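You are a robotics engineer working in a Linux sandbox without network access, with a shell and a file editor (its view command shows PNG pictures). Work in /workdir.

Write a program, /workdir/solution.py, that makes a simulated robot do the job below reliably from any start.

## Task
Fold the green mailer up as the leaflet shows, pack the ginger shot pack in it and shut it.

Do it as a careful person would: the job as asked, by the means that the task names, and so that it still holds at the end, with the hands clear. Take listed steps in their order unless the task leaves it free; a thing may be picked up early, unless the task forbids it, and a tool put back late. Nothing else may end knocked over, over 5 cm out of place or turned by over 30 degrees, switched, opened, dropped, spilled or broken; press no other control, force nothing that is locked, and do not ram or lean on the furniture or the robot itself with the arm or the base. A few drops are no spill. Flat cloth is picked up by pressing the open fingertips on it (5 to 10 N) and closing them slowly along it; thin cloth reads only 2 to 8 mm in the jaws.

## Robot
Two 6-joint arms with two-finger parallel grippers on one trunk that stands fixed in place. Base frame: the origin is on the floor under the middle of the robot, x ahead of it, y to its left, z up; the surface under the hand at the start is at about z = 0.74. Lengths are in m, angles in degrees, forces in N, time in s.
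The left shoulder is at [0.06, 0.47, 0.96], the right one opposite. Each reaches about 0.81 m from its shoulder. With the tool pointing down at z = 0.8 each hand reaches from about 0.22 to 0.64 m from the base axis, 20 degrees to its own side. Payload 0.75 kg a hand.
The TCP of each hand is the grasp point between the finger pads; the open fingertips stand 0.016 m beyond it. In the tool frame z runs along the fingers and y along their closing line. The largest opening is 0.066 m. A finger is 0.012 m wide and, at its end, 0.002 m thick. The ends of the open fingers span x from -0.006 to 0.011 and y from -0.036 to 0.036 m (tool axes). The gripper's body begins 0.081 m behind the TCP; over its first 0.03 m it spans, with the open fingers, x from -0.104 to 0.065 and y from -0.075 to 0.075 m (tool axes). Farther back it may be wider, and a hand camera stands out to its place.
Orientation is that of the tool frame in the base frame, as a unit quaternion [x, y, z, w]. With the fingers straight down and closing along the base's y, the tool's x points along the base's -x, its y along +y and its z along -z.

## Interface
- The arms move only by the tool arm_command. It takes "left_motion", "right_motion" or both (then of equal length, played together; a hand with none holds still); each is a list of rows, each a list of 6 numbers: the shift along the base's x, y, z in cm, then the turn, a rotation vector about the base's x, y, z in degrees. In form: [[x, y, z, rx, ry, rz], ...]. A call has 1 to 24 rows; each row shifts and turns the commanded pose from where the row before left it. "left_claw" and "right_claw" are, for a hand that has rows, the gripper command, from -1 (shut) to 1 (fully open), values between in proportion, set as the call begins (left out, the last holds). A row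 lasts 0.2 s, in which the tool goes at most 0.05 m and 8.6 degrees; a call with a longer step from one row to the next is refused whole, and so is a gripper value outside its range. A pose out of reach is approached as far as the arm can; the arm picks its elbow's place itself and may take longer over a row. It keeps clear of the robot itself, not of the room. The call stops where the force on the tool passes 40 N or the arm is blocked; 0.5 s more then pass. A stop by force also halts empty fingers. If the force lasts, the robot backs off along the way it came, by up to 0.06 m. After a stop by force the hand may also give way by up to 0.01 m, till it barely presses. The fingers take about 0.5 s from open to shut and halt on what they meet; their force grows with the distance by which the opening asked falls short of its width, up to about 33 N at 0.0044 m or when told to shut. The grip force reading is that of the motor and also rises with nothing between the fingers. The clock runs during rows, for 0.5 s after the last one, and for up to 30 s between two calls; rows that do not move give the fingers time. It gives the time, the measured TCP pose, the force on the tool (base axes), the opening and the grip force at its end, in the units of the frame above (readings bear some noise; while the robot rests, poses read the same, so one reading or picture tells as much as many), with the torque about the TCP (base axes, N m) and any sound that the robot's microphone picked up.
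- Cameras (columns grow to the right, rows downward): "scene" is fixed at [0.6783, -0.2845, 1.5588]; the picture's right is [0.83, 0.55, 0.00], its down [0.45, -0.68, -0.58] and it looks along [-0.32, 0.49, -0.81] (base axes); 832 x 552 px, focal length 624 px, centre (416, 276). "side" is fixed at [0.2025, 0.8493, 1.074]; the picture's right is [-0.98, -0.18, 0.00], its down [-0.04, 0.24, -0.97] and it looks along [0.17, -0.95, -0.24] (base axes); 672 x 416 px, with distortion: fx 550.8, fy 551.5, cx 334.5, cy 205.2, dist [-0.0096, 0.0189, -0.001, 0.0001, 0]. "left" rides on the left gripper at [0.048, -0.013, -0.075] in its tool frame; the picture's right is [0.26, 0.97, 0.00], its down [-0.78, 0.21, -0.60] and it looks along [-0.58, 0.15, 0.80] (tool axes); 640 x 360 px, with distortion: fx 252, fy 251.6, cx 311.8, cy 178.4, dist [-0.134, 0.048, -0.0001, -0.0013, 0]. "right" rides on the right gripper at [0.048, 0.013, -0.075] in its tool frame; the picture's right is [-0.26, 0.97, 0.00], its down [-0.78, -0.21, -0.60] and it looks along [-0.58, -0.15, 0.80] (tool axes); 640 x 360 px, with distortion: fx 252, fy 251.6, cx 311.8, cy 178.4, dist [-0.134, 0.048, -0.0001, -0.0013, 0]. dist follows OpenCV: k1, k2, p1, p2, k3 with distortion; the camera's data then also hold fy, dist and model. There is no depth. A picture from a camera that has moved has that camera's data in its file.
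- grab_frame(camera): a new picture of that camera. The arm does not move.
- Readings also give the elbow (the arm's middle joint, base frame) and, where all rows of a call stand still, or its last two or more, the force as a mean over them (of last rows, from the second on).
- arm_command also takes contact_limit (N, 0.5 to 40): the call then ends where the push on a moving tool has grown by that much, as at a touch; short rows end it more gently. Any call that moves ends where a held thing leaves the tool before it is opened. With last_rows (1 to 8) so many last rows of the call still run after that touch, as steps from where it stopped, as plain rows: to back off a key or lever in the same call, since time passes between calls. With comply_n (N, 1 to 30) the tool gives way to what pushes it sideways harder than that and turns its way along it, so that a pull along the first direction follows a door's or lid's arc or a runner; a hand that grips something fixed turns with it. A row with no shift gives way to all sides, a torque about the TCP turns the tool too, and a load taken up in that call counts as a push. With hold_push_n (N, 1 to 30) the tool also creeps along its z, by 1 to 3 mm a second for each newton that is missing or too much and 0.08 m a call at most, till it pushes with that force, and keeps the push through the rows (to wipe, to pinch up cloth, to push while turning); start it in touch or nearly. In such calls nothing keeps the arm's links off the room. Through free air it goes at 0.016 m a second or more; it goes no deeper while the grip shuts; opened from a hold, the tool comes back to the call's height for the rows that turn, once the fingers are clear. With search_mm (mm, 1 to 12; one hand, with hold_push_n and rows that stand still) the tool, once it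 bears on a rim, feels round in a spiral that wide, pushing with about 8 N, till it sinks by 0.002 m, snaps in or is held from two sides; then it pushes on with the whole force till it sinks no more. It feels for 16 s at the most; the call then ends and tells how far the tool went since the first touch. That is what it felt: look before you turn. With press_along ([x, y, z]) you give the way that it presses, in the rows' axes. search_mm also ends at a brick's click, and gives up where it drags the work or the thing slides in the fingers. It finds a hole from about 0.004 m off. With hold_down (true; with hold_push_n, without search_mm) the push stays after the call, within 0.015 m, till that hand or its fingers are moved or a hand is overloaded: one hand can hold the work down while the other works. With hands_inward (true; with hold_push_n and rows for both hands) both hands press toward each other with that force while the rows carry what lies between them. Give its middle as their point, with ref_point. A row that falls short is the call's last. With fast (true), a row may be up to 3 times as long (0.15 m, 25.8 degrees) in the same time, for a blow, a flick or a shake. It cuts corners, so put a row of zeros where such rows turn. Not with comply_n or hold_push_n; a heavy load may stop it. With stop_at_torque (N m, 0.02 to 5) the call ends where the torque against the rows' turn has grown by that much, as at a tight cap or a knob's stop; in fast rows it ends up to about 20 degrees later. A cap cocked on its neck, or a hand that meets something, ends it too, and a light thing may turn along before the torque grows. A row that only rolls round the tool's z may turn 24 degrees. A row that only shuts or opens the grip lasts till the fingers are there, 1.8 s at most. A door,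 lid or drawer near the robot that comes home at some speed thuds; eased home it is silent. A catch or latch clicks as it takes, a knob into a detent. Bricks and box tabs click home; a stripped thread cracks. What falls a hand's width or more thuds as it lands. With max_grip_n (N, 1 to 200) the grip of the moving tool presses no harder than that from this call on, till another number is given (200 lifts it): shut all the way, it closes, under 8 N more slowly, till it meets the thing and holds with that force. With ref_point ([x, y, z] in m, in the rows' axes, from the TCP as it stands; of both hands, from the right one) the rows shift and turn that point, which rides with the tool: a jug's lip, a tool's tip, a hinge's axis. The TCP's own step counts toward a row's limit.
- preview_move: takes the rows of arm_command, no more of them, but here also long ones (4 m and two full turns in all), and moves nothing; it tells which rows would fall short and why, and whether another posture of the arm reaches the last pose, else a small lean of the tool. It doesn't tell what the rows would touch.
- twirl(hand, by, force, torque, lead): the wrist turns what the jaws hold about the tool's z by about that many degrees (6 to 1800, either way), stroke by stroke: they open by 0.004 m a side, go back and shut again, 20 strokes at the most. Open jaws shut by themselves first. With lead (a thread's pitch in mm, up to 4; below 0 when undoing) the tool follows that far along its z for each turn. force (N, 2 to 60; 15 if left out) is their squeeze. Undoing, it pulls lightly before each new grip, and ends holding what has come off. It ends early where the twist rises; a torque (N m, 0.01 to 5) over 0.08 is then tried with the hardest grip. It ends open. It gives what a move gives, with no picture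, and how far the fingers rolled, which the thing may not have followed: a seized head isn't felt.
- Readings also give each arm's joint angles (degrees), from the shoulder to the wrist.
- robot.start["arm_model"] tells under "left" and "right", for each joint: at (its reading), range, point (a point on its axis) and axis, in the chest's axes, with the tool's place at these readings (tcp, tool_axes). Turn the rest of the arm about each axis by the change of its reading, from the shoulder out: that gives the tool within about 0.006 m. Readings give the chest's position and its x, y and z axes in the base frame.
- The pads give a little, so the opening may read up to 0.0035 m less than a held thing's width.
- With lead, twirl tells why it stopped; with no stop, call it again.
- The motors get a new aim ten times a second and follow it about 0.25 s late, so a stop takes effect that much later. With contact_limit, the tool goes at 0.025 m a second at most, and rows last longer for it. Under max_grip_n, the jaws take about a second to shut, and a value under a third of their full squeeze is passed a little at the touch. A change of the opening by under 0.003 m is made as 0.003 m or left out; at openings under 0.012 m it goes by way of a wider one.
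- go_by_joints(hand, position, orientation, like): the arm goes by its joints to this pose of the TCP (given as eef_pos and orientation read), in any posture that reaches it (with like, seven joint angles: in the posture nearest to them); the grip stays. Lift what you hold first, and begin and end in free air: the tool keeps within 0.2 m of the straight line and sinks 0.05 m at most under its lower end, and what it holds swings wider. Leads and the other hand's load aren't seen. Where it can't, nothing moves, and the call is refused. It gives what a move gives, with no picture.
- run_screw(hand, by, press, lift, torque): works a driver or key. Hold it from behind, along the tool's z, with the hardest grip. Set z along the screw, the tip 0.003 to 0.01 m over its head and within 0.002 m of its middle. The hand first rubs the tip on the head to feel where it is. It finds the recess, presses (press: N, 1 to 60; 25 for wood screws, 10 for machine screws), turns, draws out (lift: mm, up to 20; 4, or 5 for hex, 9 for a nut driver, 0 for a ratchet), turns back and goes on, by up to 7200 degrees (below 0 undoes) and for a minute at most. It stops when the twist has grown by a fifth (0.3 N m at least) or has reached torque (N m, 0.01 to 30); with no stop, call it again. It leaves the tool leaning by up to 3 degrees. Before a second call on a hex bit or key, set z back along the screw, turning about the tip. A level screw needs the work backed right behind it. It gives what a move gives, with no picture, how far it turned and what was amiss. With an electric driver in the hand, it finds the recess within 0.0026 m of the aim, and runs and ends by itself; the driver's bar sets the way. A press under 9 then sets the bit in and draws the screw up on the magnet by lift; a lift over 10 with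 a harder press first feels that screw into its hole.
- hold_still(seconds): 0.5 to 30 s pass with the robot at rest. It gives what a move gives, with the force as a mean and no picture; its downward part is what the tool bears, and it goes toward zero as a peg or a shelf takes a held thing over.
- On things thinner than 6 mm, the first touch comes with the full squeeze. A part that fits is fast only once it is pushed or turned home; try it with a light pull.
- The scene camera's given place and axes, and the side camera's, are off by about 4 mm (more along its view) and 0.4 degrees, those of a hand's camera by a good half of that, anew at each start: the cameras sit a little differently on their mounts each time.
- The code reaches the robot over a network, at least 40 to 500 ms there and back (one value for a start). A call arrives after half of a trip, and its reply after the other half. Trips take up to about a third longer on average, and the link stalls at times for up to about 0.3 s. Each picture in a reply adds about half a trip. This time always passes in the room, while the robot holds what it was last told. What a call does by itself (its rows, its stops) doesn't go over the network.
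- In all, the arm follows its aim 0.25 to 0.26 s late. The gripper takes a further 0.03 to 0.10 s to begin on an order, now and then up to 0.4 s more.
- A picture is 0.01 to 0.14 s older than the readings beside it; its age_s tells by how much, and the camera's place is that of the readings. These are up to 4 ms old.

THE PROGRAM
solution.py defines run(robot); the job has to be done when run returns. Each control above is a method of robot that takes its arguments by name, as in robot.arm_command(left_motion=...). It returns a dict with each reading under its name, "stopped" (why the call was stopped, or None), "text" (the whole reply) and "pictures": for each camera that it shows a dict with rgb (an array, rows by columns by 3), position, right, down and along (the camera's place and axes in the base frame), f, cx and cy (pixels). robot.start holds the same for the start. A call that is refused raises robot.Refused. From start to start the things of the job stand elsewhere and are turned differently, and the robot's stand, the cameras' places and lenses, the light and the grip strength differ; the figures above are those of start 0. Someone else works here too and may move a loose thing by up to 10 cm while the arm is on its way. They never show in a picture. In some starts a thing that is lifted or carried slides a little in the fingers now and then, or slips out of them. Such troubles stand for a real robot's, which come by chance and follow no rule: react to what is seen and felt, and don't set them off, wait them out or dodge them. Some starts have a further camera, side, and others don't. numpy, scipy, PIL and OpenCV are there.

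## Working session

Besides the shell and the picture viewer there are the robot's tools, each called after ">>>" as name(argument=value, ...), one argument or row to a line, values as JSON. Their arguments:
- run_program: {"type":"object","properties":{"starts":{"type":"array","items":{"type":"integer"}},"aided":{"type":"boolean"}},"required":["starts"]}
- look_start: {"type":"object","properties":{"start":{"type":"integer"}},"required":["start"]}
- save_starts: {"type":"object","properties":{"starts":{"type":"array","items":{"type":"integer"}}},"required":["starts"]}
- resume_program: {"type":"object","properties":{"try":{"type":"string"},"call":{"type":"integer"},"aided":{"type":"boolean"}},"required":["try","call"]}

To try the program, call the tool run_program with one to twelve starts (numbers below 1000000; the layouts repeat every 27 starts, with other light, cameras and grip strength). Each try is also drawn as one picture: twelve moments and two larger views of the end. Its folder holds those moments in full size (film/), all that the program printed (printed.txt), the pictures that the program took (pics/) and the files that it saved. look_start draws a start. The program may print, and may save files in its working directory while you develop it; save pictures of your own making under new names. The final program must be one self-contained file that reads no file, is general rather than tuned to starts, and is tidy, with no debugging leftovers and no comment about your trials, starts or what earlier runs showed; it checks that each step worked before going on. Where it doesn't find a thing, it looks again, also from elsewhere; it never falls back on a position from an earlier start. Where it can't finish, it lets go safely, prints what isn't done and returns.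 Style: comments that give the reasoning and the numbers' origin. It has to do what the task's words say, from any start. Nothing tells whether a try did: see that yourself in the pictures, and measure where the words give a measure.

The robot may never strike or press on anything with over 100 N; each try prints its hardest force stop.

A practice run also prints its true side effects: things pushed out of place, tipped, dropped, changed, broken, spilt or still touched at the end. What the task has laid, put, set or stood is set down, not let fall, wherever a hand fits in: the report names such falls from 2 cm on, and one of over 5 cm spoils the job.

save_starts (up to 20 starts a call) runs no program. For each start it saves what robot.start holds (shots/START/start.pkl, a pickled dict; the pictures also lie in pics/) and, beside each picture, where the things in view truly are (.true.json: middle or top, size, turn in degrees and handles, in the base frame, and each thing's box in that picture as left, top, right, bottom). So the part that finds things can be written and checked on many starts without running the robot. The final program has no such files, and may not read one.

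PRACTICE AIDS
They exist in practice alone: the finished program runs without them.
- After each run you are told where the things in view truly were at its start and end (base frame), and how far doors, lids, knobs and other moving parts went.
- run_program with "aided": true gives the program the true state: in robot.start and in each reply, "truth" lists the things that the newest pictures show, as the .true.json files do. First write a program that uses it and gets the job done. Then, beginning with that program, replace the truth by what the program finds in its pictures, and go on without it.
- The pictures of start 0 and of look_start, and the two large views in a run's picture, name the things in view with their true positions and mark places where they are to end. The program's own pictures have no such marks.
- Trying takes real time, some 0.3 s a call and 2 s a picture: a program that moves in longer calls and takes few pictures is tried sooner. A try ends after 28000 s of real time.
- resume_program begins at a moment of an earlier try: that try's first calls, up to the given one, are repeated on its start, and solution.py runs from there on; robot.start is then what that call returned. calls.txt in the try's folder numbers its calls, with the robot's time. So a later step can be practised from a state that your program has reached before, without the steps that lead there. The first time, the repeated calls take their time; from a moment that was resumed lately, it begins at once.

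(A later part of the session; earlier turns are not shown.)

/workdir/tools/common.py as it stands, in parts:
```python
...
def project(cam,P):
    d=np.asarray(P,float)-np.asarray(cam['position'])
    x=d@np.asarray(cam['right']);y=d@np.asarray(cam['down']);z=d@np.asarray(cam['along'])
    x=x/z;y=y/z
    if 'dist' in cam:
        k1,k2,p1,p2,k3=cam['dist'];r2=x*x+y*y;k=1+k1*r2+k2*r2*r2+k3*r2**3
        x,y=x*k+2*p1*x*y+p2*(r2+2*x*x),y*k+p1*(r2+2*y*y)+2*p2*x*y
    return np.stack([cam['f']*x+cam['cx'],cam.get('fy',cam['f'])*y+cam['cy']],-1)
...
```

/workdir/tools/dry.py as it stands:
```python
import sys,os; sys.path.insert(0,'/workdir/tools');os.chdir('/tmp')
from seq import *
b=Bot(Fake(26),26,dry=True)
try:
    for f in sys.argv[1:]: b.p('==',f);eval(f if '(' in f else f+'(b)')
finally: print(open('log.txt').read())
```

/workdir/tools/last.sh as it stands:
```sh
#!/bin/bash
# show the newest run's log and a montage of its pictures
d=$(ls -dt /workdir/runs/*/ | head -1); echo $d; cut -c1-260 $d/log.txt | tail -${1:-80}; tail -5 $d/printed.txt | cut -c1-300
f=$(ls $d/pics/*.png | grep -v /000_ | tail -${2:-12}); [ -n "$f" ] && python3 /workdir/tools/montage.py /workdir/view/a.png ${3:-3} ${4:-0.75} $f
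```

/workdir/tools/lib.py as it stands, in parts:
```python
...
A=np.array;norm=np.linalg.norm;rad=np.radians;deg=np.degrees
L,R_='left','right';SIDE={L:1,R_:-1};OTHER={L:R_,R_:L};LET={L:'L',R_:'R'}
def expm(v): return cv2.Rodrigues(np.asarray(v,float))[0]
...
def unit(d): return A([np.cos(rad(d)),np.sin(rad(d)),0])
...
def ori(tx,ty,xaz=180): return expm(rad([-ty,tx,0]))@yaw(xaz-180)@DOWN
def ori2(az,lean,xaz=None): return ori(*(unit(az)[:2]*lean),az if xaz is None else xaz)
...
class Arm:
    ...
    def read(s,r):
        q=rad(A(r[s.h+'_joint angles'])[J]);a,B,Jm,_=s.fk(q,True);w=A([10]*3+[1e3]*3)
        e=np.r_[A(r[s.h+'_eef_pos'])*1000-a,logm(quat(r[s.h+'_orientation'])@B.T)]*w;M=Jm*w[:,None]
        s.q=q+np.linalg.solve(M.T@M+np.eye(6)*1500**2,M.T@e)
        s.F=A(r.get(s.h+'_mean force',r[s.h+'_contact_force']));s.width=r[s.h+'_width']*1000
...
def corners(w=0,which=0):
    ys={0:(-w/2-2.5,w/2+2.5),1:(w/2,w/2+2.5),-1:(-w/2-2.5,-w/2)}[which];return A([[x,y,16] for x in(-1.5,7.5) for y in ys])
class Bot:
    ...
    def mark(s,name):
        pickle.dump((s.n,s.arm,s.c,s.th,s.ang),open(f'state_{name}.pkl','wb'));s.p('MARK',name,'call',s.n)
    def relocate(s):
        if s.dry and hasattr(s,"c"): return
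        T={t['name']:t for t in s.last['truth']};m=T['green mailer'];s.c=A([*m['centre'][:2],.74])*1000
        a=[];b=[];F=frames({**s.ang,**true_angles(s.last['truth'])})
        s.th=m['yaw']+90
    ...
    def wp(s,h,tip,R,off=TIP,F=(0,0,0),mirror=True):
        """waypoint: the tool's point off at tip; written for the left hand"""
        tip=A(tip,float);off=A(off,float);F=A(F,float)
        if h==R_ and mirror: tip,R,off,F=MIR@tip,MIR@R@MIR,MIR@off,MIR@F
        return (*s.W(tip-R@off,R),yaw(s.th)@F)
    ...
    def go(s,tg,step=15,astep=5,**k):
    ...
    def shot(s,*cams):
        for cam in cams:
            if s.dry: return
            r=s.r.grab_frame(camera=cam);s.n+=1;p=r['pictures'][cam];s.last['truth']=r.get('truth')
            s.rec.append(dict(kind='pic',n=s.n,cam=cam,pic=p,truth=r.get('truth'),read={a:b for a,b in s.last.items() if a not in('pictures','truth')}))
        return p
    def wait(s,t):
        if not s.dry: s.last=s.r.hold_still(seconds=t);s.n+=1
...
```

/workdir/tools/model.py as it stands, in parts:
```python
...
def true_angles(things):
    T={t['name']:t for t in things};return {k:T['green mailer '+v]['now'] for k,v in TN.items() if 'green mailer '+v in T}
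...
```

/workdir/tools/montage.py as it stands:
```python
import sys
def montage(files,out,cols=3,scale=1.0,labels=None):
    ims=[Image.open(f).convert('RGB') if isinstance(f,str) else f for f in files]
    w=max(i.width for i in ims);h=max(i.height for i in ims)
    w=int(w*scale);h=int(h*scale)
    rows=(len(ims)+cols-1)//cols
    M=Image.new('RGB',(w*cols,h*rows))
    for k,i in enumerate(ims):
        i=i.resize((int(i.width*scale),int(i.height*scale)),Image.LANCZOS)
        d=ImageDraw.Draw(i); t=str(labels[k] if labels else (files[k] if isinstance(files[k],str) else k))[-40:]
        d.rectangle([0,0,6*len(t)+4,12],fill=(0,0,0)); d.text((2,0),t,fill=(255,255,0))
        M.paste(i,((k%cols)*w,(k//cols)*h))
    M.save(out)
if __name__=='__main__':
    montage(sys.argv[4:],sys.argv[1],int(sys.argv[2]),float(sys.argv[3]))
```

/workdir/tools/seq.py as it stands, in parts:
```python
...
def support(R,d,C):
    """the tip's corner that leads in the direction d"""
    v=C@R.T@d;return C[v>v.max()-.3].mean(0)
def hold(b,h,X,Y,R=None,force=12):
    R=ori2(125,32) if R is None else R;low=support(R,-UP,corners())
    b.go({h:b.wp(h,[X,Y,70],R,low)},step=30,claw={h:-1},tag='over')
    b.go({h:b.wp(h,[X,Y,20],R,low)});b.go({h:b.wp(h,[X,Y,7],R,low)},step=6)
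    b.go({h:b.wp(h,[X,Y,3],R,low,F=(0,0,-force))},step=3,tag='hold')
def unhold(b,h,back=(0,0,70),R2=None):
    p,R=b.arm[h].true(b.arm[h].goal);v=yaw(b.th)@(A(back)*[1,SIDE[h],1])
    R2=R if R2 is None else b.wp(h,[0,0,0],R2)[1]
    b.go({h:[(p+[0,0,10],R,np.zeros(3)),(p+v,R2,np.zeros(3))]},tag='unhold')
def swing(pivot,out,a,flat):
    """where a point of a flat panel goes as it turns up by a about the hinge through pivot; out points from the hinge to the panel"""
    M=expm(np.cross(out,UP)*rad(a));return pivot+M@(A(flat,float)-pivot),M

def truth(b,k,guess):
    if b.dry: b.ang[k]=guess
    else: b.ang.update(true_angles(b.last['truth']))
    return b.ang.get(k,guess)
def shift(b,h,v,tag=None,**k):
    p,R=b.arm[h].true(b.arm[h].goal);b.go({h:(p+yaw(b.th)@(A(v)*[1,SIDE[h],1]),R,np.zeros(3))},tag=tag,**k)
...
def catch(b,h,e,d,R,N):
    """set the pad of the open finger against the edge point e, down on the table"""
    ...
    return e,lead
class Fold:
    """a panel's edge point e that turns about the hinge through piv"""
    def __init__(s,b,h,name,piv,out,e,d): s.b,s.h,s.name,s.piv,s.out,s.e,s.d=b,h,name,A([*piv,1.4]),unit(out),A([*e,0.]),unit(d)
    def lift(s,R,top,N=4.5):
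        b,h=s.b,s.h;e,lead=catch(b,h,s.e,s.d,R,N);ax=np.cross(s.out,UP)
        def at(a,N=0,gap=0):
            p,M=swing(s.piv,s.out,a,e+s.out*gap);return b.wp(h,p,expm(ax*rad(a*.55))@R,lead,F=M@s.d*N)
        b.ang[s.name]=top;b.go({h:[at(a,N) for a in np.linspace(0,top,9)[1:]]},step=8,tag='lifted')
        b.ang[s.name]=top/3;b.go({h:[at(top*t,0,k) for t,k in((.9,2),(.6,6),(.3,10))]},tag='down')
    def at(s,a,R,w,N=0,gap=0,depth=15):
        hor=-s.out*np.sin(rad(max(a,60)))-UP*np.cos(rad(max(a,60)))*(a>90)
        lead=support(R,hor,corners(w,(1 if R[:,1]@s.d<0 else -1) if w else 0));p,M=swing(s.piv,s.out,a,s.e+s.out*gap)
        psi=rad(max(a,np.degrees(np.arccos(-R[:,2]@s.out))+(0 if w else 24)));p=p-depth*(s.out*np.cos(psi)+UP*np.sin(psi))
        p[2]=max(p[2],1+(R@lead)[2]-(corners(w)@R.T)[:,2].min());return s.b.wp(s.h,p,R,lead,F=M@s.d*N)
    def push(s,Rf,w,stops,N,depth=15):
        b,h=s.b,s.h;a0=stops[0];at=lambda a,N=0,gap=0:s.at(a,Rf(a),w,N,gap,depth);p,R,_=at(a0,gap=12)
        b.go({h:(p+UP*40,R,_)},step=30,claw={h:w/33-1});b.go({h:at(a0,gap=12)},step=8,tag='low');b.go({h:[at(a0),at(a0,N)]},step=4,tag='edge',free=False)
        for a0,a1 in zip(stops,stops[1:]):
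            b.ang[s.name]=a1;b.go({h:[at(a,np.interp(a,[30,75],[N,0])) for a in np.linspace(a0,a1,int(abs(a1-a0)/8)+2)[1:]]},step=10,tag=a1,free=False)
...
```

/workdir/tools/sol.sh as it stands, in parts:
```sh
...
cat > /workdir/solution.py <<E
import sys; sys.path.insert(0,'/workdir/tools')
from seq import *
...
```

>>> run_program(
  starts=[26],
  aided=true,
)

```text
start 26: the program ran to its end; ended at 87 s after 39 calls; force stops 0; side effects: gift lid is still touched; gift right inner is still touched; picture: runs/021_start26/film.png
truly, at the start (base frame, m): green mailer middle [0.358, 0.054, 0.741], turned -93.0 degrees; ginger shot pack middle [0.537, -0.212, 0.758], turned 97.0 degrees; green mailer inside top [0.362, 0.054, 0.743], turned -93.0 degrees; kale wad middle [0.481, -0.35, 0.764], turned -85.0 degrees; pineapple cube middle [0.41, -0.375, 0.764], turned -111.0 degrees; green mailer right inner wall middle [0.35, -0.112, 0.741], turned to 0.0 degrees (shut 90.0, open 0.0); green mailer right wall top middle [0.351, -0.085, 0.741], turned to 0.0 degrees (shut 90.0, open 0.0); kale wad middle [0.477, -0.407, 0.764], turned -98.0 degrees; pineapple cube middle [0.405, -0.435, 0.764], turned -97.0 degrees; green mailer right back ear middle [0.428, -0.057, 0.741], turned to 0.0 degrees (shut 90.0, open 0.0); green mailer right outer wall middle [0.353, -0.058, 0.741], turned to 0.0 degrees (shut 90.0, open 0.0); green mailer front wall middle [0.282, 0.058, 0.741], turned to 0.0 degrees (shut 90.0, open 0.0); small chopping board middle [0.445, -0.435, 0.746], turned -90.0 degrees; green mailer left front ear middle [0.288, 0.165, 0.741], turned to -0.0 degrees (shut 90.0, open 0.0); green mailer right lid wing middle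 [0.506, -0.047, 0.741], turned to 0.0 degrees (shut 90.0, open 0.0); green mailer right front ear middle [0.278, -0.05, 0.741], turned to -0.0 degrees (shut 90.0, open 0.0)
truly, at the end (base frame, m): green mailer middle [0.345, 0.058, 0.742], turned -87.0 degrees; ginger shot pack middle [0.537, -0.212, 0.758], turned 97.0 degrees; green mailer inside top [0.349, 0.058, 0.743], turned -87.0 degrees; green mailer right inner wall middle [0.354, -0.108, 0.741], turned to 0.4 degrees (shut 90.0, open 0.0); green mailer right wall top middle [0.352, -0.082, 0.741], turned to -0.3 degrees (shut 90.0, open 0.0); green mailer left lid wing middle [0.418, 0.156, 0.837], turned to 1.5 degrees (shut 90.0, open 0.0); green mailer right outer wall middle [0.351, -0.054, 0.742], turned to -0.1 degrees (shut 90.0, open 0.0); green mailer right front ear middle [0.276, -0.053, 0.742], turned to 1.1 degrees (shut 90.0, open 0.0); green mailer tuck flap middle [0.43, 0.062, 0.907], turned to 0.3 degrees (shut 90.0, open 0.0); green mailer lid middle [0.423, 0.062, 0.836], turned to 20.3 degrees (shut 90.0, open 0.0); green mailer right back ear middle [0.413, -0.046, 0.762], turned to -1.2 degrees (shut 90.0, open 0.0); green mailer left back ear middle [0.402, 0.169, 0.762], turned to -1.2 degrees (shut 90.0, open 0.0); green mailer back wall middle [0.408, 0.061, 0.763], turned to 64.4 degrees (shut 90.0, open 0.0); green mailer right lid wing middle [0.428, -0.032, 0.837], turned to -0.0 degrees (shut 90.0, open 0.0); green mailer front wall middle [0.269, 0.054, 0.742], turned to 0.0 degrees (shut 90.0, open 0.0); green mailer left outer wall middle [0.339, 0.17, 0.742], turned to 0.1 degrees (shut 90.0, open 0.0)
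truly, parts that move: green mailer right inner wall turns from 90 (shut) to 0 (open) degrees: 0 at the start, 0 to 0.4 on the way, 0.4 at the end; green mailer right wall top turns from 90 (shut) to 0 (open) degrees: 0 at the start, -0.3 to 0 on the way, -0.3 at the end; green mailer right back ear turns from 90 (shut) to 0 (open) degrees: 0 at the start, -9.7 to 0 on the way, -1.2 at the end; green mailer right outer wall turns from 90 (shut) to 0 (open) degrees: 0 at the start, -0.3 to 0.1 on the way, -0.1 at the end; green mailer front wall turns from 90 (shut) to 0 (open) degrees: 0 at the start, 0 to 0 on the way, 0 at the end; green mailer left front ear turns from 90 (shut) to 0 (open) degrees: -0 at the start, -0 to 0.1 on the way, 0.1 at the end; green mailer right lid wing turns from 90 (shut) to 0 (open) degrees: 0 at the start, 0 to 0 on the way, -0 at the end; green mailer right front ear turns from 90 (shut) to 0 (open) degrees: -0 at the start, -0 to 1.1 on the way, 1.1 at the end
```

```bash
cd /workdir; tools/last.sh 60 6 2 0.9
```

```text
/workdir/runs/021_start26/
2 over r(-30,24,69) e(0.1,0.3,-3.5) F(-2,-5,2) | 0,0,1 0 0 
5 hold r(-30,22,7) e(0.1,-0.8,1.0) F(2,0,13) | -0,1,1 0 0 
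9 near l(169,78,8) e(1.1,1.7,-1.0) F(8,-3,-1) | 0,-1,1 0 0 
10 edge l(162,75,9) e(-0.4,0.6,1.0) F(6,2,-3) | 0,0,1 0 0 
11 seat l(161,76,9) e(-0.6,0.8,1.3) F(7,0,2) | 0,0,1 0 0 
  stall 0.2 z 1.5 free 7.8
12 lifted l(139,79,67) e(-1.3,4.1,-4.2) F(8,-2,-2) | -1,-0,1 1 0 back=20 lid=14 wingL=6
13 down l(170,75,30) e(0.3,0.7,1.0) F(-5,3,1) | -1,-0,1 1 0 back=3 lid=-1 wingL=0
15 low l(173,77,9) e(-1.1,2.0,0.4) F(-1,1,8) | -1,-0,1 1 0 
16 edge l(161,76,9) e(-1.2,0.8,0.5) F(7,-0,1) | -1,-0,1 1 0 
17 30 l(145,79,53) e(0.6,4.6,-4.9) F(10,-2,-1) | -3,1,1 2 0 back=16 lid=9 wingL=4
18 60 l(98,84,107) e(5.2,5.4,-0.3) F(8,-1,1) | -5,1,1 3 0 back=42 lid=14 wingL=6
19 98 l(3,92,119) e(-1.3,0.0,-1.2) F(5,-3,-0) | -5,1,1 3 0 back=87 lid=10 wingL=3
20 60 l(91,79,102) e(-1.3,-0.0,-5.5) F(-4,3,-0) | -5,1,1 3 0 back=52 lid=3
21 30 l(139,75,51) e(-5.1,0.0,-7.2) F(-4,4,1) | -5,1,1 3 0 back=27 lid=-1 wingL=-1
MARK a call 21
22 unhold r(-35,54,56) e(-0.9,-1.7,1.3) F(0,-0,-2) | -5,-0,1 3 0 back=29
23 over r(-26,154,75) e(-0.4,-1.2,3.3) F(3,2,-2) | -5,-0,1 3 0 
26 hold r(-26,157,6) e(-0.7,1.6,0.5) F(-4,-5,21) | -4,1,2 3 0 
28 low l(155,76,59) e(-1.6,1.2,-3.2) F(-0,-1,1) | 0,0,2 0 0 
29 edge l(143,73,54) e(-2.7,-1.5,-2.5) F(5,-3,-1) | 0,0,2 0 0 
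30 60 l(91,79,105) e(-1.2,0.5,-1.9) F(5,-4,-2) | -1,0,2 0 0 back=57 lid=2 wingL=1
31 100 l(1,92,121) e(0.4,0.4,1.1) F(4,-2,-1) | -7,2,2 2 0 back=90 lid=6
32 140 l(-72,95,75) e(-0.5,-1.1,-3.3) F(1,-0,3) | -7,2,2 2 0 wingL=5
  NOTE 33 left hand out of reach, approached as far as the arm can row 10 (row 10: the arm would meet the robot's body; short by 0.007 m and 0.0 degrees)
33 175 l(-97,95,18) e(3.4,-0.9,6.5) F(3,0,4) | -9,2,2 3 0 lid=48 wingL=15 bearR=-9
MARK b call 34
35 140 l(-68,94,85) e(2.9,-2.4,7.5) F(1,0,-3) | -9,2,2 3 0 lid=28 wingL=3 bearR=-1
36 100 l(2,90,123) e(1.6,-1.4,3.7) F(-4,2,1) | -9,2,2 3 0 back=80 lid=23
37 60 l(94,79,113) e(1.9,0.0,6.0) F(-4,2,0) | -9,2,2 3 0 back=64 lid=20
MARK c call 39
```

```bash
cd /workdir; python3 - <<'E'
import pickle,sys; sys.path.insert(0,'tools')
from model import *
rec=pickle.load(open('runs/021_start26/rec.pkl','rb'))
for r in rec:
    if r['n']>=31:
        t=r.get('truth') or r['read'].get('truth');print(r['n'],{k:round(v) for k,v in true_angles(t).items()})
E
python3 - <<'E'
import cv2,glob
f=sorted(glob.glob('/workdir/runs/021_start26/pics/*side*'))[1];im=cv2.imread(f);print(f)
cv2.imwrite('/workdir/view/a.png',cv2.resize(im[130:360,250:560],None,fx=3.5,fy=3.5,interpolation=cv2.INTER_CUBIC))
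E
```

```text
31 {'back': 90, 'lid': 6, 'tuck': 0, 'bearL': 0, 'outerL': 0, 'topL': 0, 'wingL': 3, 'bearR': 0, 'fearR': 1, 'outerR': 0, 'topR': 0, 'innerR': 0, 'wingR': 0}
32 {'lid': 6, 'tuck': 0, 'bearL': 0, 'fearL': 0, 'outerL': 0, 'topL': 0, 'wingL': 5, 'bearR': 0, 'fearR': 1, 'outerR': 0, 'topR': 0, 'innerR': 0, 'wingR': 0}
33 {'front': 0, 'lid': 48, 'tuck': 0, 'fearL': 0, 'outerL': 0, 'topL': 0, 'wingL': 15, 'bearR': -9, 'fearR': 1, 'outerR': 0, 'topR': 0, 'innerR': 0, 'wingR': 0}
34 {'front': 0, 'lid': 48, 'tuck': 0, 'fearL': 0, 'outerL': 0, 'topL': 0, 'wingL': 14, 'bearR': -10, 'fearR': 1, 'outerR': 0, 'topR': 0, 'innerR': 0, 'wingR': 0}
35 {'lid': 28, 'tuck': 0, 'bearL': -1, 'fearL': 0, 'outerL': 0, 'topL': 0, 'wingL': 3, 'bearR': -1, 'fearR': 1, 'outerR': 0, 'topR': 0, 'innerR': 0, 'wingR': 0}
36 {'back': 80, 'lid': 23, 'tuck': 0, 'bearL': -1, 'outerL': 0, 'topL': 0, 'wingL': 2, 'bearR': -1, 'fearR': 1, 'outerR': 0, 'topR': 0, 'innerR': 0, 'wingR': 0}
37 {'front': 0, 'back': 64, 'lid': 20, 'tuck': 0, 'bearL': -1, 'outerL': 0, 'wingL': 2, 'bearR': -1, 'fearR': 1, 'outerR': 0, 'topR': 0, 'innerR': 0, 'wingR': 0}
38 {'front': 0, 'back': 64, 'lid': 20, 'tuck': 0, 'bearL': -1, 'outerL': 0, 'wingL': 2, 'bearR': -1, 'fearR': 1, 'outerR': 0, 'topR': 0, 'innerR': 0, 'wingR': 0}
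39 {'front': 0, 'back': 64, 'lid': 20, 'tuck': 0, 'bearL': -1, 'outerL': 0, 'wingL': 2, 'bearR': -1, 'fearR': 1, 'outerR': 0, 'topR': 0, 'innerR': 0, 'wingR': 0}
/workdir/runs/021_start26/pics/000_side.png
```

View /workdir/view/a.png

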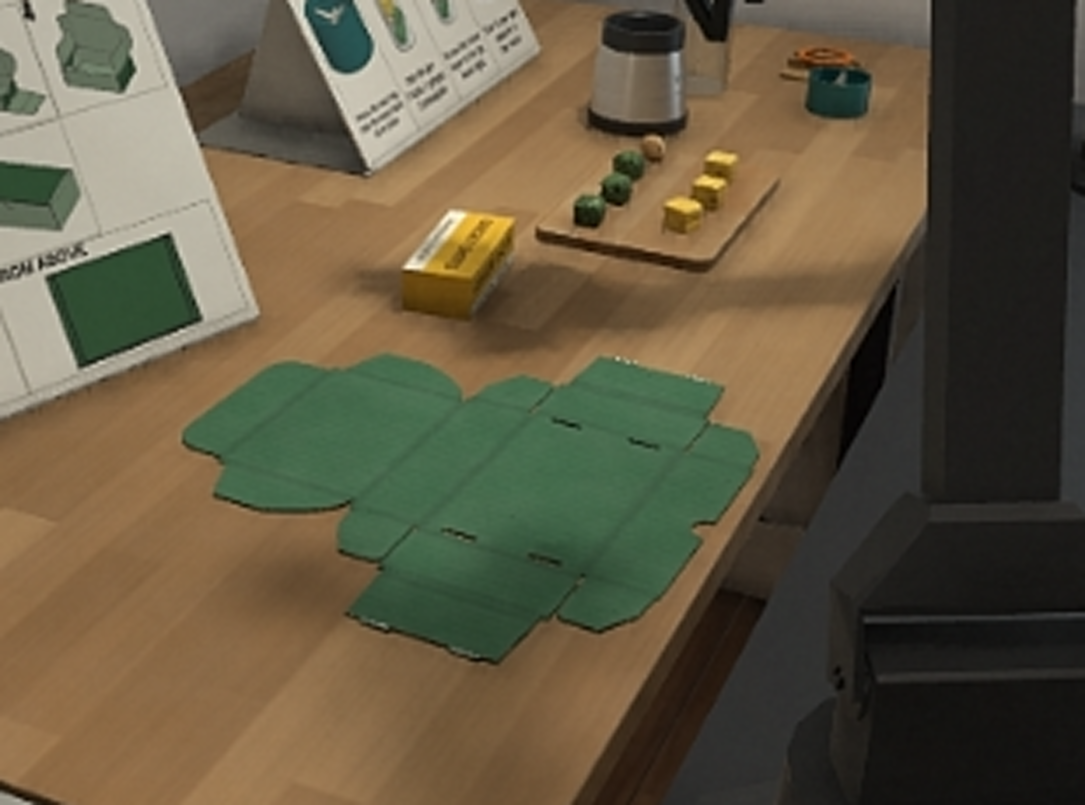

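```bash
cd /workdir; cat > tools/crop.py <<'E'
# crop.py run scale cols names... : crops around the mailer's true centre
import sys,cv2,glob,json,numpy as np
sys.path.insert(0,'/workdir/tools')
from common import project
d=sorted(glob.glob(f'/workdir/runs/{sys.argv[1]}*'))[-1] if sys.argv[1]!='-' else sorted(glob.glob('/workdir/runs/*'))[-1]
sc=float(sys.argv[2]);cols=int(sys.argv[3]);f=[x for x in sorted(glob.glob(d+'/pics/*.png')) if '/000_' not in x]
sel=sys.argv[4:]
f=[x for x in f if any(s in x.split('/')[-1] for s in sel)] if sel else f[-cols*2:]
T=[]
for x in f:
    im=cv2.imread(x);j=json.load(open(x[:-4]+'.json'))
    if 'side' in x or 'scene' in x:
        P=np.array([.36,.05,.79])-j['position'];z=P@j['along'];u=j['cx']+j['f']*(P@j['right'])/z;v=j['cy']+j['f']*(P@j['down'])/z
        s=sc*z/j['f']*900;im=cv2.warpAffine(im,np.array([[s,0,sc*200-u*s],[0,s,sc*150-v*s]]),(int(sc*400),int(sc*300)),flags=cv2.INTER_CUBIC)
    else: im=cv2.resize(im,(int(sc*400),int(sc*225)));im=cv2.copyMakeBorder(im,0,int(sc*300)-im.shape[0],0,0,0)
    im=np.clip(255*(im/255.)**.7,0,255).astype(np.uint8);cv2.putText(im,x.split('/')[-1],(2,12),0,.45,(0,255,255));T.append(im)
while len(T)%cols: T.append(T[0]*0)
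cv2.imwrite('/workdir/view/a.png',np.vstack([np.hstack(T[i:i+cols]) for i in range(0,len(T),cols)]));print([x.split('/')[-1] for x in f])
E
python3 tools/crop.py - 1.6 2
```

```text
['047_side.png', '052_side.png', '053_scene.png']
```

View /workdir/view/a.png

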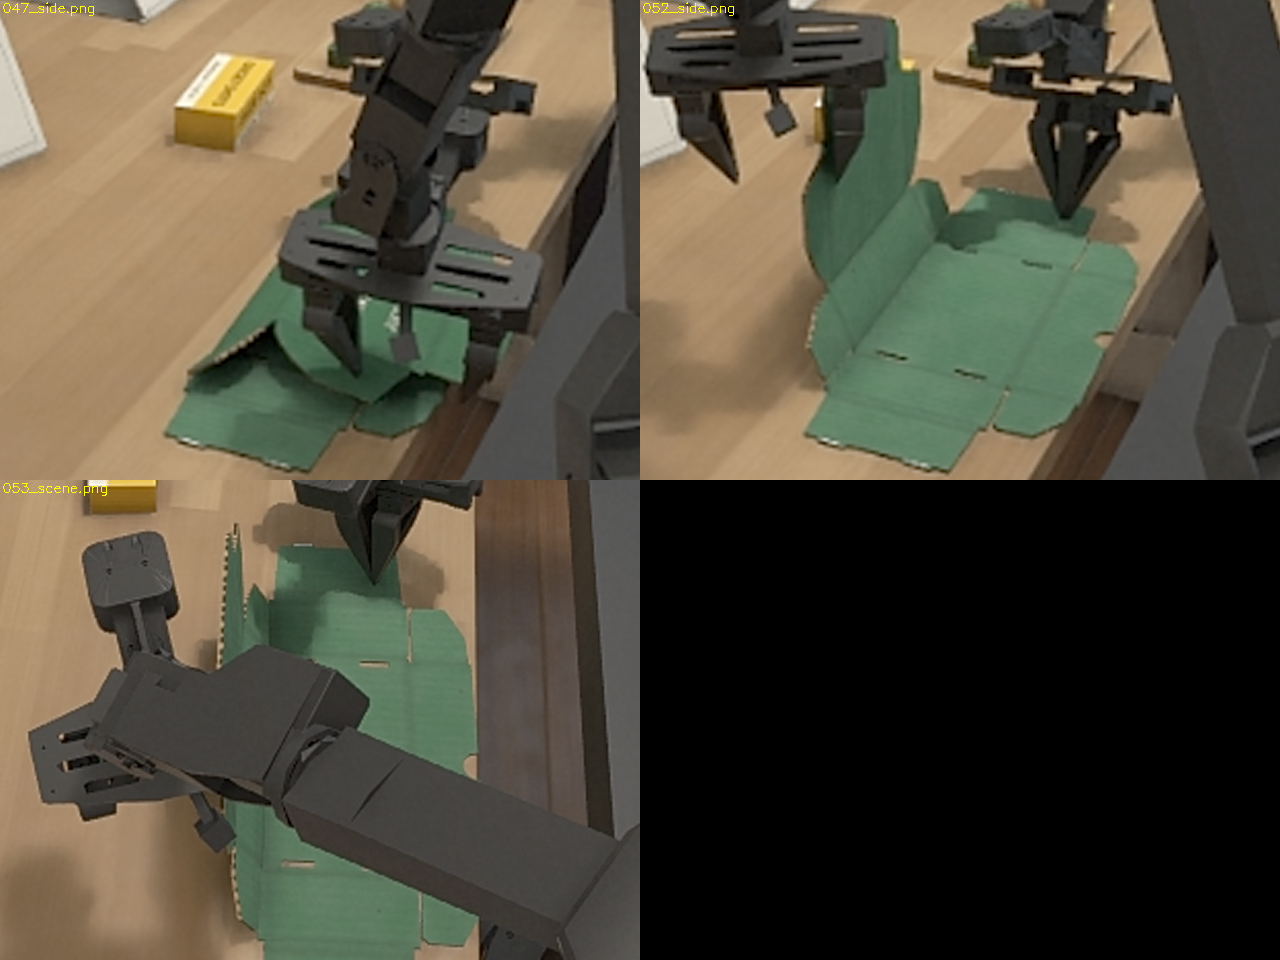

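```bash
cd /workdir; python3 - <<'E'
s=open('tools/seq.py').read()
a=s.index("class Fold:")
s=s[:a]+'''def tool(az,lean,xaz): return ori2(az,lean,xaz)
def lerp(a,table):
    T=A(table,float);return [np.interp(a,T[:,0],c) for c in T.T[1:]]
class Fold:
    """a panel's edge point e that turns about the hinge through piv"""
    def __init__(s,b,h,name,piv,out,e,d): s.b,s.h,s.name,s.piv,s.out,s.e,s.d=b,h,name,A([*piv,1.4]),unit(out),A([*e,0.]),unit(d)
    def lift(s,R,top,N=4.5):
        b,h=s.b,s.h;e,lead=catch(b,h,s.e,s.d,R,N);ax=np.cross(s.out,UP)
        def at(a,N=0,gap=0):
            p,M=swing(s.piv,s.out,a,e+s.out*gap);return b.wp(h,p,expm(ax*rad(a*.55))@R,lead,F=M@s.d*N)
        b.ang[s.name]=top;b.go({h:[at(a,N) for a in np.linspace(0,top,9)[1:]]},step=8,tag='lifted')
        b.ang[s.name]=top/3;b.go({h:[at(top*t,0,k) for t,k in((.9,2),(.6,6),(.3,10))]},tag='down')
    def at(s,a,R,w,N=0,gap=0,depth=15,side=0):
        hor=-s.out*np.sin(rad(max(a,60)))-UP*np.cos(rad(max(a,60)))*-1*(a>90)
        lead=support(R,hor,corners(w,(1 if R[:,1]@s.d<0 else -1) if w else 0));p,M=swing(s.piv,s.out,a,s.e+s.out*gap+np.cross(UP,s.out)*side)
        psi=rad(max(a,np.degrees(np.arccos(-R[:,2]@s.out))+(0 if w else 21)));p=p-depth*(s.out*np.cos(psi)+UP*np.sin(psi))
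        p[2]=max(p[2],1+(R@lead)[2]-(corners(w)@R.T)[:,2].min());return s.b.wp(s.h,p,R,lead,F=M@s.d*N)
    def push(s,table,w,stops,N,back=None):
        """table: angle, lean x, lean y, xaz, depth, side"""
        b,h=s.b,s.h;a0=stops[0]
        def at(a,N=0,gap=0): tx,ty,xaz,depth,side=lerp(a,table);return s.at(a,ori(tx,ty,xaz),w,N,gap,depth,side)
        p,R,_=at(a0,gap=12);s.last=at
        b.go({h:(p+UP*30,R,_)},step=30,claw={h:w/33-1});b.go({h:at(a0,gap=12)},step=8,tag='low');b.go({h:[at(a0),at(a0,N)]},step=4,tag='edge',free=False)
        s.run(stops,N)
    def run(s,stops,N=0,gap=0,step=10):
        b,h=s.b,s.h
        for a0,a1 in zip(stops,stops[1:]):
            b.ang[s.name]=a1;b.go({h:[s.last(a,np.interp(a,[30,75],[N,0]),gap) for a in np.linspace(a0,a1,int(abs(a1-a0)/8)+2)[1:]]},step=step,tag=a1,free=False)
def back_wall(b):
    h=L;o=R_;b.go({h:b.wp(h,[150,170,150],ori(0,10,110))},step=30,claw={h:1})
    hold(b,o,-33,25,ori2(145,35,150),force=15);b.relocate()
    f=Fold(b,h,'back',(52.5,0),0,(189,93),195)
    f.lift(ori(0,21,118),32)
    f.push([(45,0,21,118,17,0),(90,0,21,92,17,0)],66,[truth(b,'back',5),30,60,98],4)
    f.run([98,60],gap=2);f.run([60,40],gap=12);b.ang['back']=40;shift(b,h,(0,50,10),'off')
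    unhold(b,o,(0,30,50),ori2(130,20,150));hold(b,o,-25,165,ori2(80,28,110),force=18);b.relocate();b.mark('a')
def back_wall2(b):
    h=L;o=R_;f=Fold(b,h,'back',(52.5,0),0,(189,93),195)
    f.push([(40,14,22,150,17,0),(75,28,15,170,17,0),(95,34,8,180,22,-10),(110,32,5,180,60,-30),(125,25,5,180,97,-40),(170,10,5,180,97,-40)],0,[truth(b,'back',40),75,95,125,150,176],1)
    b.wait(3);b.shot('side')
    f.run([176,125],step=15)
    b.ang['back']=89;b.go({h:[b.wp(h,[65,55,45],ori(35,5,180)),b.wp(h,[110,70,70],ori(30,15,180)),b.wp(h,[80,190,110],ori(10,15,180))]},tag='away');b.shot('side')
    unhold(b,o,(0,0,60));b.mark('b')
def drag(b,c,th,Y=135,force=6):
    R=ori2(95,18,180);low=support(R,-UP,corners());both=lambda z,F=0:{h:b.wp(h,[-20,Y,z],R,low,F=(0,0,-F)) for h in SIDE}
    b.go(both(70),step=30,claw={L:-1,R_:-1},tag='over');b.go(both(20));b.go(both(7),step=6);b.go(both(3,force),step=3,tag='press')
    c0,t0=b.c.copy(),b.th;c=A([*c,740.]);n=int(max(norm(c-c0)/10,abs(th-t0)/3))+1;P={h:[] for h in SIDE}
    for t in np.arange(1,n+1)/n:
        b.c,b.th=c0+(c-c0)*t,t0+(th-t0)*t
        for h,w in both(3,force).items(): P[h].append(w)
    b.go(P,tag='dragged');b.go({h:[both(13)[h],both(70)[h]] for h in SIDE},tag='up')
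    if not b.dry: b.relocate()
def front_wall(b):
    h=L;o=R_;b.go({h:b.wp(h,[-90,110,90],ori(-5,12,90))},step=30,claw={h:1})
    hold(b,o,22,55,ori(-12,25,170),force=15);b.relocate()
    f=Fold(b,h,'front',(-52.5,0),180,(-100.3,45),0)
    f.lift(ori(-12,10,90),44)
    f.push([(30,-15,10,90,14,0),(90,-10,10,90,14,0)],66,[truth(b,'front',20),50,95],3)
    f.run([95,45],gap=8);b.ang['front']=45;shift(b,h,(-10,0,45),'off')
    f.push([(45,-24,12,150,10,0),(100,-20,12,150,9,0),(150,-8,15,150,8,0)],0,[truth(b,'front',45),90,130,176],1)
    b.wait(3);f.run([176,100],step=15);f.run([100,80],gap=4);b.ang['front']=89;shift(b,h,(-10,20,45),'off');b.shot('side');b.mark('c')
'''
open('tools/seq.py','w').write(s)
E
python3 tools/dry.py back_wall back_wall2 "drag(b,(385,40),0)" front_wall | cut -c1-150 | grep -v None | tail -44
```

```text
== back_wall
over r 12 table 109 hands 151 reach 483 wrist 31 minx 280 l:bearL* 189 r:front* 90 -38 31 74
hold r 4 table 42 hands 169 reach 468 wrist 26 minx 215 l:bearL* 189 r:front* 23 -49 26 86
near l 3 table 57 hands 134 reach 561 wrist 60 minx 450 l:wingL* 31 r:front* 23 17 60 -44
edge l 5 table 55 hands 128 reach 555 wrist 59 minx 444 l:wingL* 28 r:front* 23 18 59 -44
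seat l 2 table 55 hands 128 reach 552 wrist 59 minx 444 l:wingL* 28 r:front* 23 18 59 -44
  stall 0.0 z 0.0 free 7.8
lifted l 16 table 60 hands 77 reach 548 wrist 35 minx 434 l:wingL* 28 r:front* 23 11 35 -44
down l 6 table 78 hands 80 reach 542 wrist 37 minx 437 l:wingL* 29 r:front* 23 16 54 -45
low l 4 table 56 hands 133 reach 563 wrist 61 minx 456 l:wingL* 22 r:front* 23 17 61 -44
edge l 4 table 56 hands 128 reach 559 wrist 59 minx 444 l:wingL* 18 r:front* 23 18 59 -44
30 l 7 table 64 hands 106 reach 550 wrist 59 minx 442 l:wingL* 15 r:front* 23 17 60 -42
60 l 8 table 114 hands 73 reach 535 wrist 58 minx 465 l:tuck* 12 r:front* 23 17 58 -49
98 l 10 table 160 hands 63 reach 490 wrist 50 minx 999 l:tuck* 10 r:tuck 15 18 50 -64
60 l 10 table 158 hands 63 reach 499 wrist 51 minx 999 l:tuck* 10 r:front* 23 17 59 -49
40 l 7 table 133 hands 80 reach 538 wrist 60 minx 999 l:tuck* 13 r:front* 23 16 63 -41
off l 4 table 136 hands 111 reach 532 wrist 62 minx 999 l:tuck* 28 r:front* 23 17 62 -47
unhold r 8 table 45 hands 115 reach 471 wrist 26 minx 215 l:wingL* 56 r:front* 25 -6 36 43
over r 9 table 105 hands 124 reach 457 wrist 28 minx 284 l:wingL* 56 r:outerR* 80 43 35 -54
hold r 5 table 45 hands 214 reach 386 wrist 29 minx 248 l:wingL* 56 r:innerR* 25 55 29 -68
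MARK a call 0
== back_wall2
Traceback (most recent call last):
  File "/workdir/tools/dry.py", line 5, in <module>
    for f in sys.argv[1:]: b.p('==',f);eval(f if '(' in f else f+'(b)')
                                       ~~~~^^^^^^^^^^^^^^^^^^^^^^^^^^^^
  File "<string>", line 1, in <module>
  File "/workdir/tools/seq.py", line 77, in back_wall2
    f.push([(40,14,22,150,17,0),(75,28,15,170,17,0),(95,34,8,180,22,-10),(110,32,5,180,60,-30),(125,25,5,180,97,-40),(170,10,5,180,97,-40)],0,[truth(b,'back',40),75,95,125,150,176],1)
    ~~~~~~^^^^^^^^^^^^^^^^^^^^^^^^^^^^^^^^^^^^^^^^^^^^^^^^^^^^^^^^^^^^^^^^^^^^^^^^^^^^^^^^^^^^^^^^^^^^^^^^^^^^^^^^^^^^^^^^^^^^^^^^^^^^^^^^^^^^^^^^^^^^^^^^^^^^^^^^^^^^^^^^^^^^^^^^^^^^^
  File "/workdir/tools/seq.py", line 61, in push
    b.go({h:(p+UP*30,R,_)},step=30,claw={h:w/33-1});b.go({h:at(a0,gap=12)},step=8,tag='low');b.go({h:[at(a0),at(a0,N)]},step=4,tag='edge',free=False)
    ~~~~^^^^^^^^^^^^^^^^^^^^^^^^^^^^^^^^^^^^^^^^^^^
  File "/workdir/tools/lib.py", line 115, in go
    if (q<a.lim[:,0]+.04).any() or (q>a.lim[:,1]-.04).any() or norm(a.true(q)[0]-p)>1: raise Far(f'{h} {i} {deg(q)} {p}')
                                                                                       ^^^^^^^^^^^^^^^^^^^^^^^^^^^^^^^^^^
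lib.Far: left 0 [ 27.   71.7  10.4  21.5 103.6  -1.4] [543.5 141.5 862.1]
```

```bash
cd /workdir; python3 tools/dry.py "drag(b,(340,105),12)" back_wall back_wall2 "drag(b,(385,40),0)" front_wall 2>&1| cut -c1-150 | grep -v None | sed -n '1,5p;22,80p'
```

```text
== drag(b,(340,105),12)
over l r 10 table 124 hands 162 reach 525 wrist 37 minx 312 l:innerL* 97 r:innerR* 97 19 39 18 18 37 43
press l r 2 table 57 hands 170 reach 420 wrist 28 minx 265 l:innerL* 30 r:innerR* 30 27 29 8 23 28 37
dragged l r 6 table 57 hands 170 reach 480 wrist 16 minx 220 l:topL* 30 r:innerR* 30 38 16 11 23 40 25
up l r 6 table 62 hands 170 reach 483 wrist 17 minx 221 l:innerL* 35 r:innerR* 35 18 28 33 20 48 29
off l 4 table 136 hands 111 reach 438 wrist 47 minx 999 l:tuck* 28 r:front* 23 20 47 -44
unhold r 8 table 45 hands 115 reach 506 wrist 20 minx 201 l:wingL* 56 r:front* 25 2 41 22
over r 9 table 105 hands 124 reach 495 wrist 37 minx 286 l:wingL* 56 r:outerR* 80 38 49 -59
hold r 5 table 45 hands 214 reach 459 wrist 42 minx 284 l:wingL* 56 r:innerR* 25 43 42 -66
MARK a call 0
== back_wall2
low l 4 table 119 hands 218 reach 505 wrist 68 minx 999 l:tuck* 11 r:innerR* 25 24 68 -11
edge l 4 table 111 hands 213 reach 499 wrist 65 minx 475 l:tuck* 10 r:innerR* 25 25 65 -12
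75 l 10 table 115 hands 190 reach 495 wrist 67 minx 480 l:tuck* 9 r:innerR* 25 24 82 16
95 l 6 table 135 hands 151 reach 491 wrist 83 minx 999 l:tuck* 8 r:wingR 16 23 87 33
125 l 11 table 76 hands 100 reach 490 wrist 71 minx 356 l:wingL* 17 r:wingR 19 18 71 37
150 l 4 table 72 hands 95 reach 477 wrist 60 minx 337 l:lid* 27 r:innerR* 25 14 60 40
176 l 4 table 63 hands 93 reach 451 wrist 50 minx 304 l:wingL* 33 r:innerR* 25 10 50 45
125 l 7 table 67 hands 92 reach 485 wrist 51 minx 314 l:lid* 25 r:innerR* 25 18 71 37
away l 16 table 66 hands 104 reach 527 wrist 58 minx 371 l:lid* 35 r:wingR 16 17 58 17
unhold r 9 table 47 hands 253 reach 460 wrist 43 minx 284 l:wingL* 72 r:wingR 19 38 48 -60
MARK b call 0
== drag(b,(385,40),0)
over l r 14 table 106 hands 170 reach 483 wrist 28 minx 270 l:tuck 27 r:tuck 38 18 28 33 20 48 29
press l r 2 table 57 hands 170 reach 480 wrist 16 minx 220 l:wingL 28 r:wingR 28 38 16 11 23 40 25
dragged l r 8 table 57 hands 170 reach 474 wrist 18 minx 230 l:wingL 28 r:lid 2 24 30 15 25 32 28
up l r 6 table 62 hands 170 reach 437 wrist 31 minx 303 l:wingL 28 r:wingR 28 17 40 23 20 40 34
== front_wall
over r 4 table 110 hands 70 reach 483 wrist 32 minx 358 l:tuck 78 r:wingR 5 16 32 30
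hold r 4 table 43 hands 112 reach 482 wrist 24 minx 326 l:tuck 78 r:wingR 1 20 24 26
near l 3 table 63 hands 36 reach 413 wrist 30 minx 209 l:front* 35 r:wingR 1 -15 30 -21
edge l 5 table 61 hands 30 reach 416 wrist 30 minx 216 l:front* 32 r:wingR 1 -15 30 -22
seat l 2 table 61 hands 30 reach 416 wrist 30 minx 218 l:front* 32 r:wingR 1 -15 30 -22
  stall -0.0 z 0.0 free 5.5
lifted l 9 table 63 hands 6 reach 479 wrist 31 minx 223 l:lid 8 r:wingR 1 14 58 -50
down l 6 table 75 hands 9 reach 475 wrist 37 minx 225 l:lid 12 r:wingR 1 -2 37 -34
low l 4 table 66 hands 43 reach 408 wrist 29 minx 210 l:front* 26 r:wingR 1 -22 29 -14
edge l 4 table 62 hands 32 reach 413 wrist 29 minx 211 l:front* 17 r:wingR 1 -21 29 -16
50 l 4 table 67 hands 32 reach 424 wrist 30 minx 224 l:front* 17 r:wingR 1 -15 33 -24
95 l 6 table 87 hands 32 reach 450 wrist 35 minx 247 l:wingL 12 r:wingR 1 -7 40 -35
45 l 7 table 85 hands 40 reach 448 wrist 33 minx 232 l:wingL 16 r:wingR 1 -16 33 -22
off l 4 table 97 hands 48 reach 419 wrist 34 minx 253 l:front* 36 r:wingR 1 -15 39 -22
low l 4 table 76 hands 65 reach 377 wrist 26 minx 183 l:front* 33 r:wingR 1 -49 26 76
edge l 5 table 68 hands 55 reach 380 wrist 25 minx 185 l:front* 22 r:wingR 1 -50 25 77
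90 l 6 table 73 hands 51 reach 400 wrist 25 minx 196 l:front* 22 r:wingR 1 -32 27 55
130 l 6 table 82 hands 21 reach 424 wrist 27 minx 240 l:tuck 6 r:wingR 1 -8 30 27
176 l 7 table 59 hands 7 reach 449 wrist 31 minx 276 l:tuck 0 r:wingR 1 3 32 14
100 l 10 table 64 hands 6 reach 448 wrist 27 minx 243 l:tuck 1 r:wingR 1 -29 27 51
80 l 3 table 89 hands 49 reach 402 wrist 27 minx 226 l:front* 27 r:wingR 1 -35 27 58
off l 4 table 100 hands 67 reach 390 wrist 28 minx 265 l:front* 38 r:wingR 1 -31 31 53
MARK c call 0
```

```bash
cd /workdir; cat tools/layouts.py; cat tools/common.py; ls view; python3 - <<'E'
import sys; sys.path.insert(0,'tools')
import common
t=common.truth(3)
for k,v in t.items():
    if 'mailer ' not in k: print(k,{a:b for a,b in v.items() if a not in('name','box')})
E
```

```text
import sys; sys.path.insert(0,'/workdir/tools')
from common import *
from model import *
def top(s,px=.0035):
    st=start(s);cam=st['pictures']['scene'];T=truth(s);c,th=flat_pose(T)
    xs=np.arange(.85,.05,-px);ys=np.arange(.55,-.55,-px);X,Y=np.meshgrid(xs,ys,indexing='ij')
    uv=project(cam,np.stack([X,Y,X*0+.74],-1)).astype(np.float32);im=cv2.remap(cam['rgb'],uv[...,0],uv[...,1],cv2.INTER_AREA)[...,::-1].copy()
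    f=lambda P:np.c_[(.55-P[:,1])/px,(.85-P[:,0])/px].round().astype(np.int32)
    R=rodr((0,0,1),th)
    for k,P in polys({}).items(): cv2.polylines(im,[f(P@R.T/1000+np.r_[c,0])],True,(255,255,0),1)
    for f_ in glob.glob(f'/workdir/shots/{s}/pics/*.true.json'):
      for t in json.load(open(f_))['things']:
        if 'mailer' in t['name'] and 'leaf' not in t['name'] or 'size' not in t or 'centre' not in t: continue
        P=np.array([[1,1,0],[1,-1,0],[-1,-1,0],[-1,1,0]])*np.array(t['size'])/2@rodr((0,0,1),np.radians(t['yaw'])).T+t['centre'];cv2.polylines(im,[f(P)],True,(0,0,255) if 'ginger shot pack'==t['name'] else (255,0,255),1)
    cv2.drawMarker(im,tuple(f(np.array([[.33,0]]))[0].tolist()),(255,255,255),0,8)
    cv2.putText(im,str(s),(3,14),0,.5,(255,255,255),1);return im
I=[top(s) for s in range(27)];I+=[I[0]*0]*3
cv2.imwrite('/workdir/view/a.png',np.vstack([np.hstack(I[i:i+5]) for i in range(0,30,5)]))
import numpy as np, cv2, json, glob, pickle
def truth(s):
    T={}
    for f in glob.glob(f'/workdir/shots/{s}/pics/*.true.json'):
        for t in json.load(open(f))['things']: T.setdefault(t['name'],t)
    return T
def start(s): return pickle.load(open(f'/workdir/shots/{s}/start.pkl','rb'))
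def project(cam,P):
    d=np.asarray(P,float)-np.asarray(cam['position'])
    x=d@np.asarray(cam['right']);y=d@np.asarray(cam['down']);z=d@np.asarray(cam['along'])
    x=x/z;y=y/z
    if 'dist' in cam:
        k1,k2,p1,p2,k3=cam['dist'];r2=x*x+y*y;k=1+k1*r2+k2*r2*r2+k3*r2**3
        x,y=x*k+2*p1*x*y+p2*(r2+2*x*x),y*k+p1*(r2+2*y*y)+2*p2*x*y
    return np.stack([cam['f']*x+cam['cx'],cam.get('fy',cam['f'])*y+cam['cy']],-1)
FLAT={'':(0,0),' back wall':(76.5,0),' front wall':(-76.5,0),' lid':(151.5,0),' tuck flap':(222.9,0)}
for n,sg in(('left',1),('right',-1)):
    FLAT.update({f' {n} back ear':(75.2,107.5*sg),f' {n} front ear':(-75.2,107.5*sg),f' {n} inner wall':(0,166.6*sg),f' {n} lid wing':(152.8,94.1*sg),f' {n} outer wall':(0,112.4*sg),f' {n} wall top':(0,139.8*sg)})
def flat_pose(T):
    A=[];B=[]
    for k,v in FLAT.items():
        if 'green mailer'+k in T: A.append(np.array(v)/1000);B.append(T['green mailer'+k]['centre'][:2])
    A=np.array(A);B=np.array(B);a=A-A.mean(0);b=B-B.mean(0)
    th=np.arctan2((a[:,0]*b[:,1]-a[:,1]*b[:,0]).sum(),(a*b).sum())
    R=np.array([[np.cos(th),-np.sin(th)],[np.sin(th),np.cos(th)]])
    return B.mean(0)-R@A.mean(0),th
a.png
b.png
c.png
green mailer {'centre': [0.289, -0.012, 0.741], 'size': [0.176, 0.105, 0.003], 'yaw': -79.0, 'tilt': 0, 'foot_top_z': [0.74, 0.743]}
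ginger shot pack {'centre': [0.495, -0.179, 0.758], 'size': [0.125, 0.054, 0.036], 'yaw': -51.0, 'tilt': 0, 'foot_top_z': [0.74, 0.776]}
kale wad {'centre': [0.431, -0.3, 0.764], 'size': [0.023, 0.023, 0.023], 'yaw': -85.0, 'tilt': 0, 'foot_top_z': [0.752, 0.775]}
pineapple cube {'centre': [0.36, -0.325, 0.764], 'size': [0.023, 0.023, 0.023], 'yaw': -111.0, 'tilt': 0, 'foot_top_z': [0.752, 0.775]}
small chopping board {'centre': [0.395, -0.385, 0.746], 'size': [0.23, 0.15, 0.012], 'yaw': -90.0, 'tilt': 0, 'foot_top_z': [0.74, 0.752]}
ginger nub {'centre': [0.431, -0.47, 0.763], 'size': [0.024, 0.022, 0.023], 'yaw': -82.0, 'tilt': 0, 'foot_top_z': [0.752, 0.775]}
```

```bash
cd /workdir; python3 tools/layouts.py
```

```text
(no output)
```

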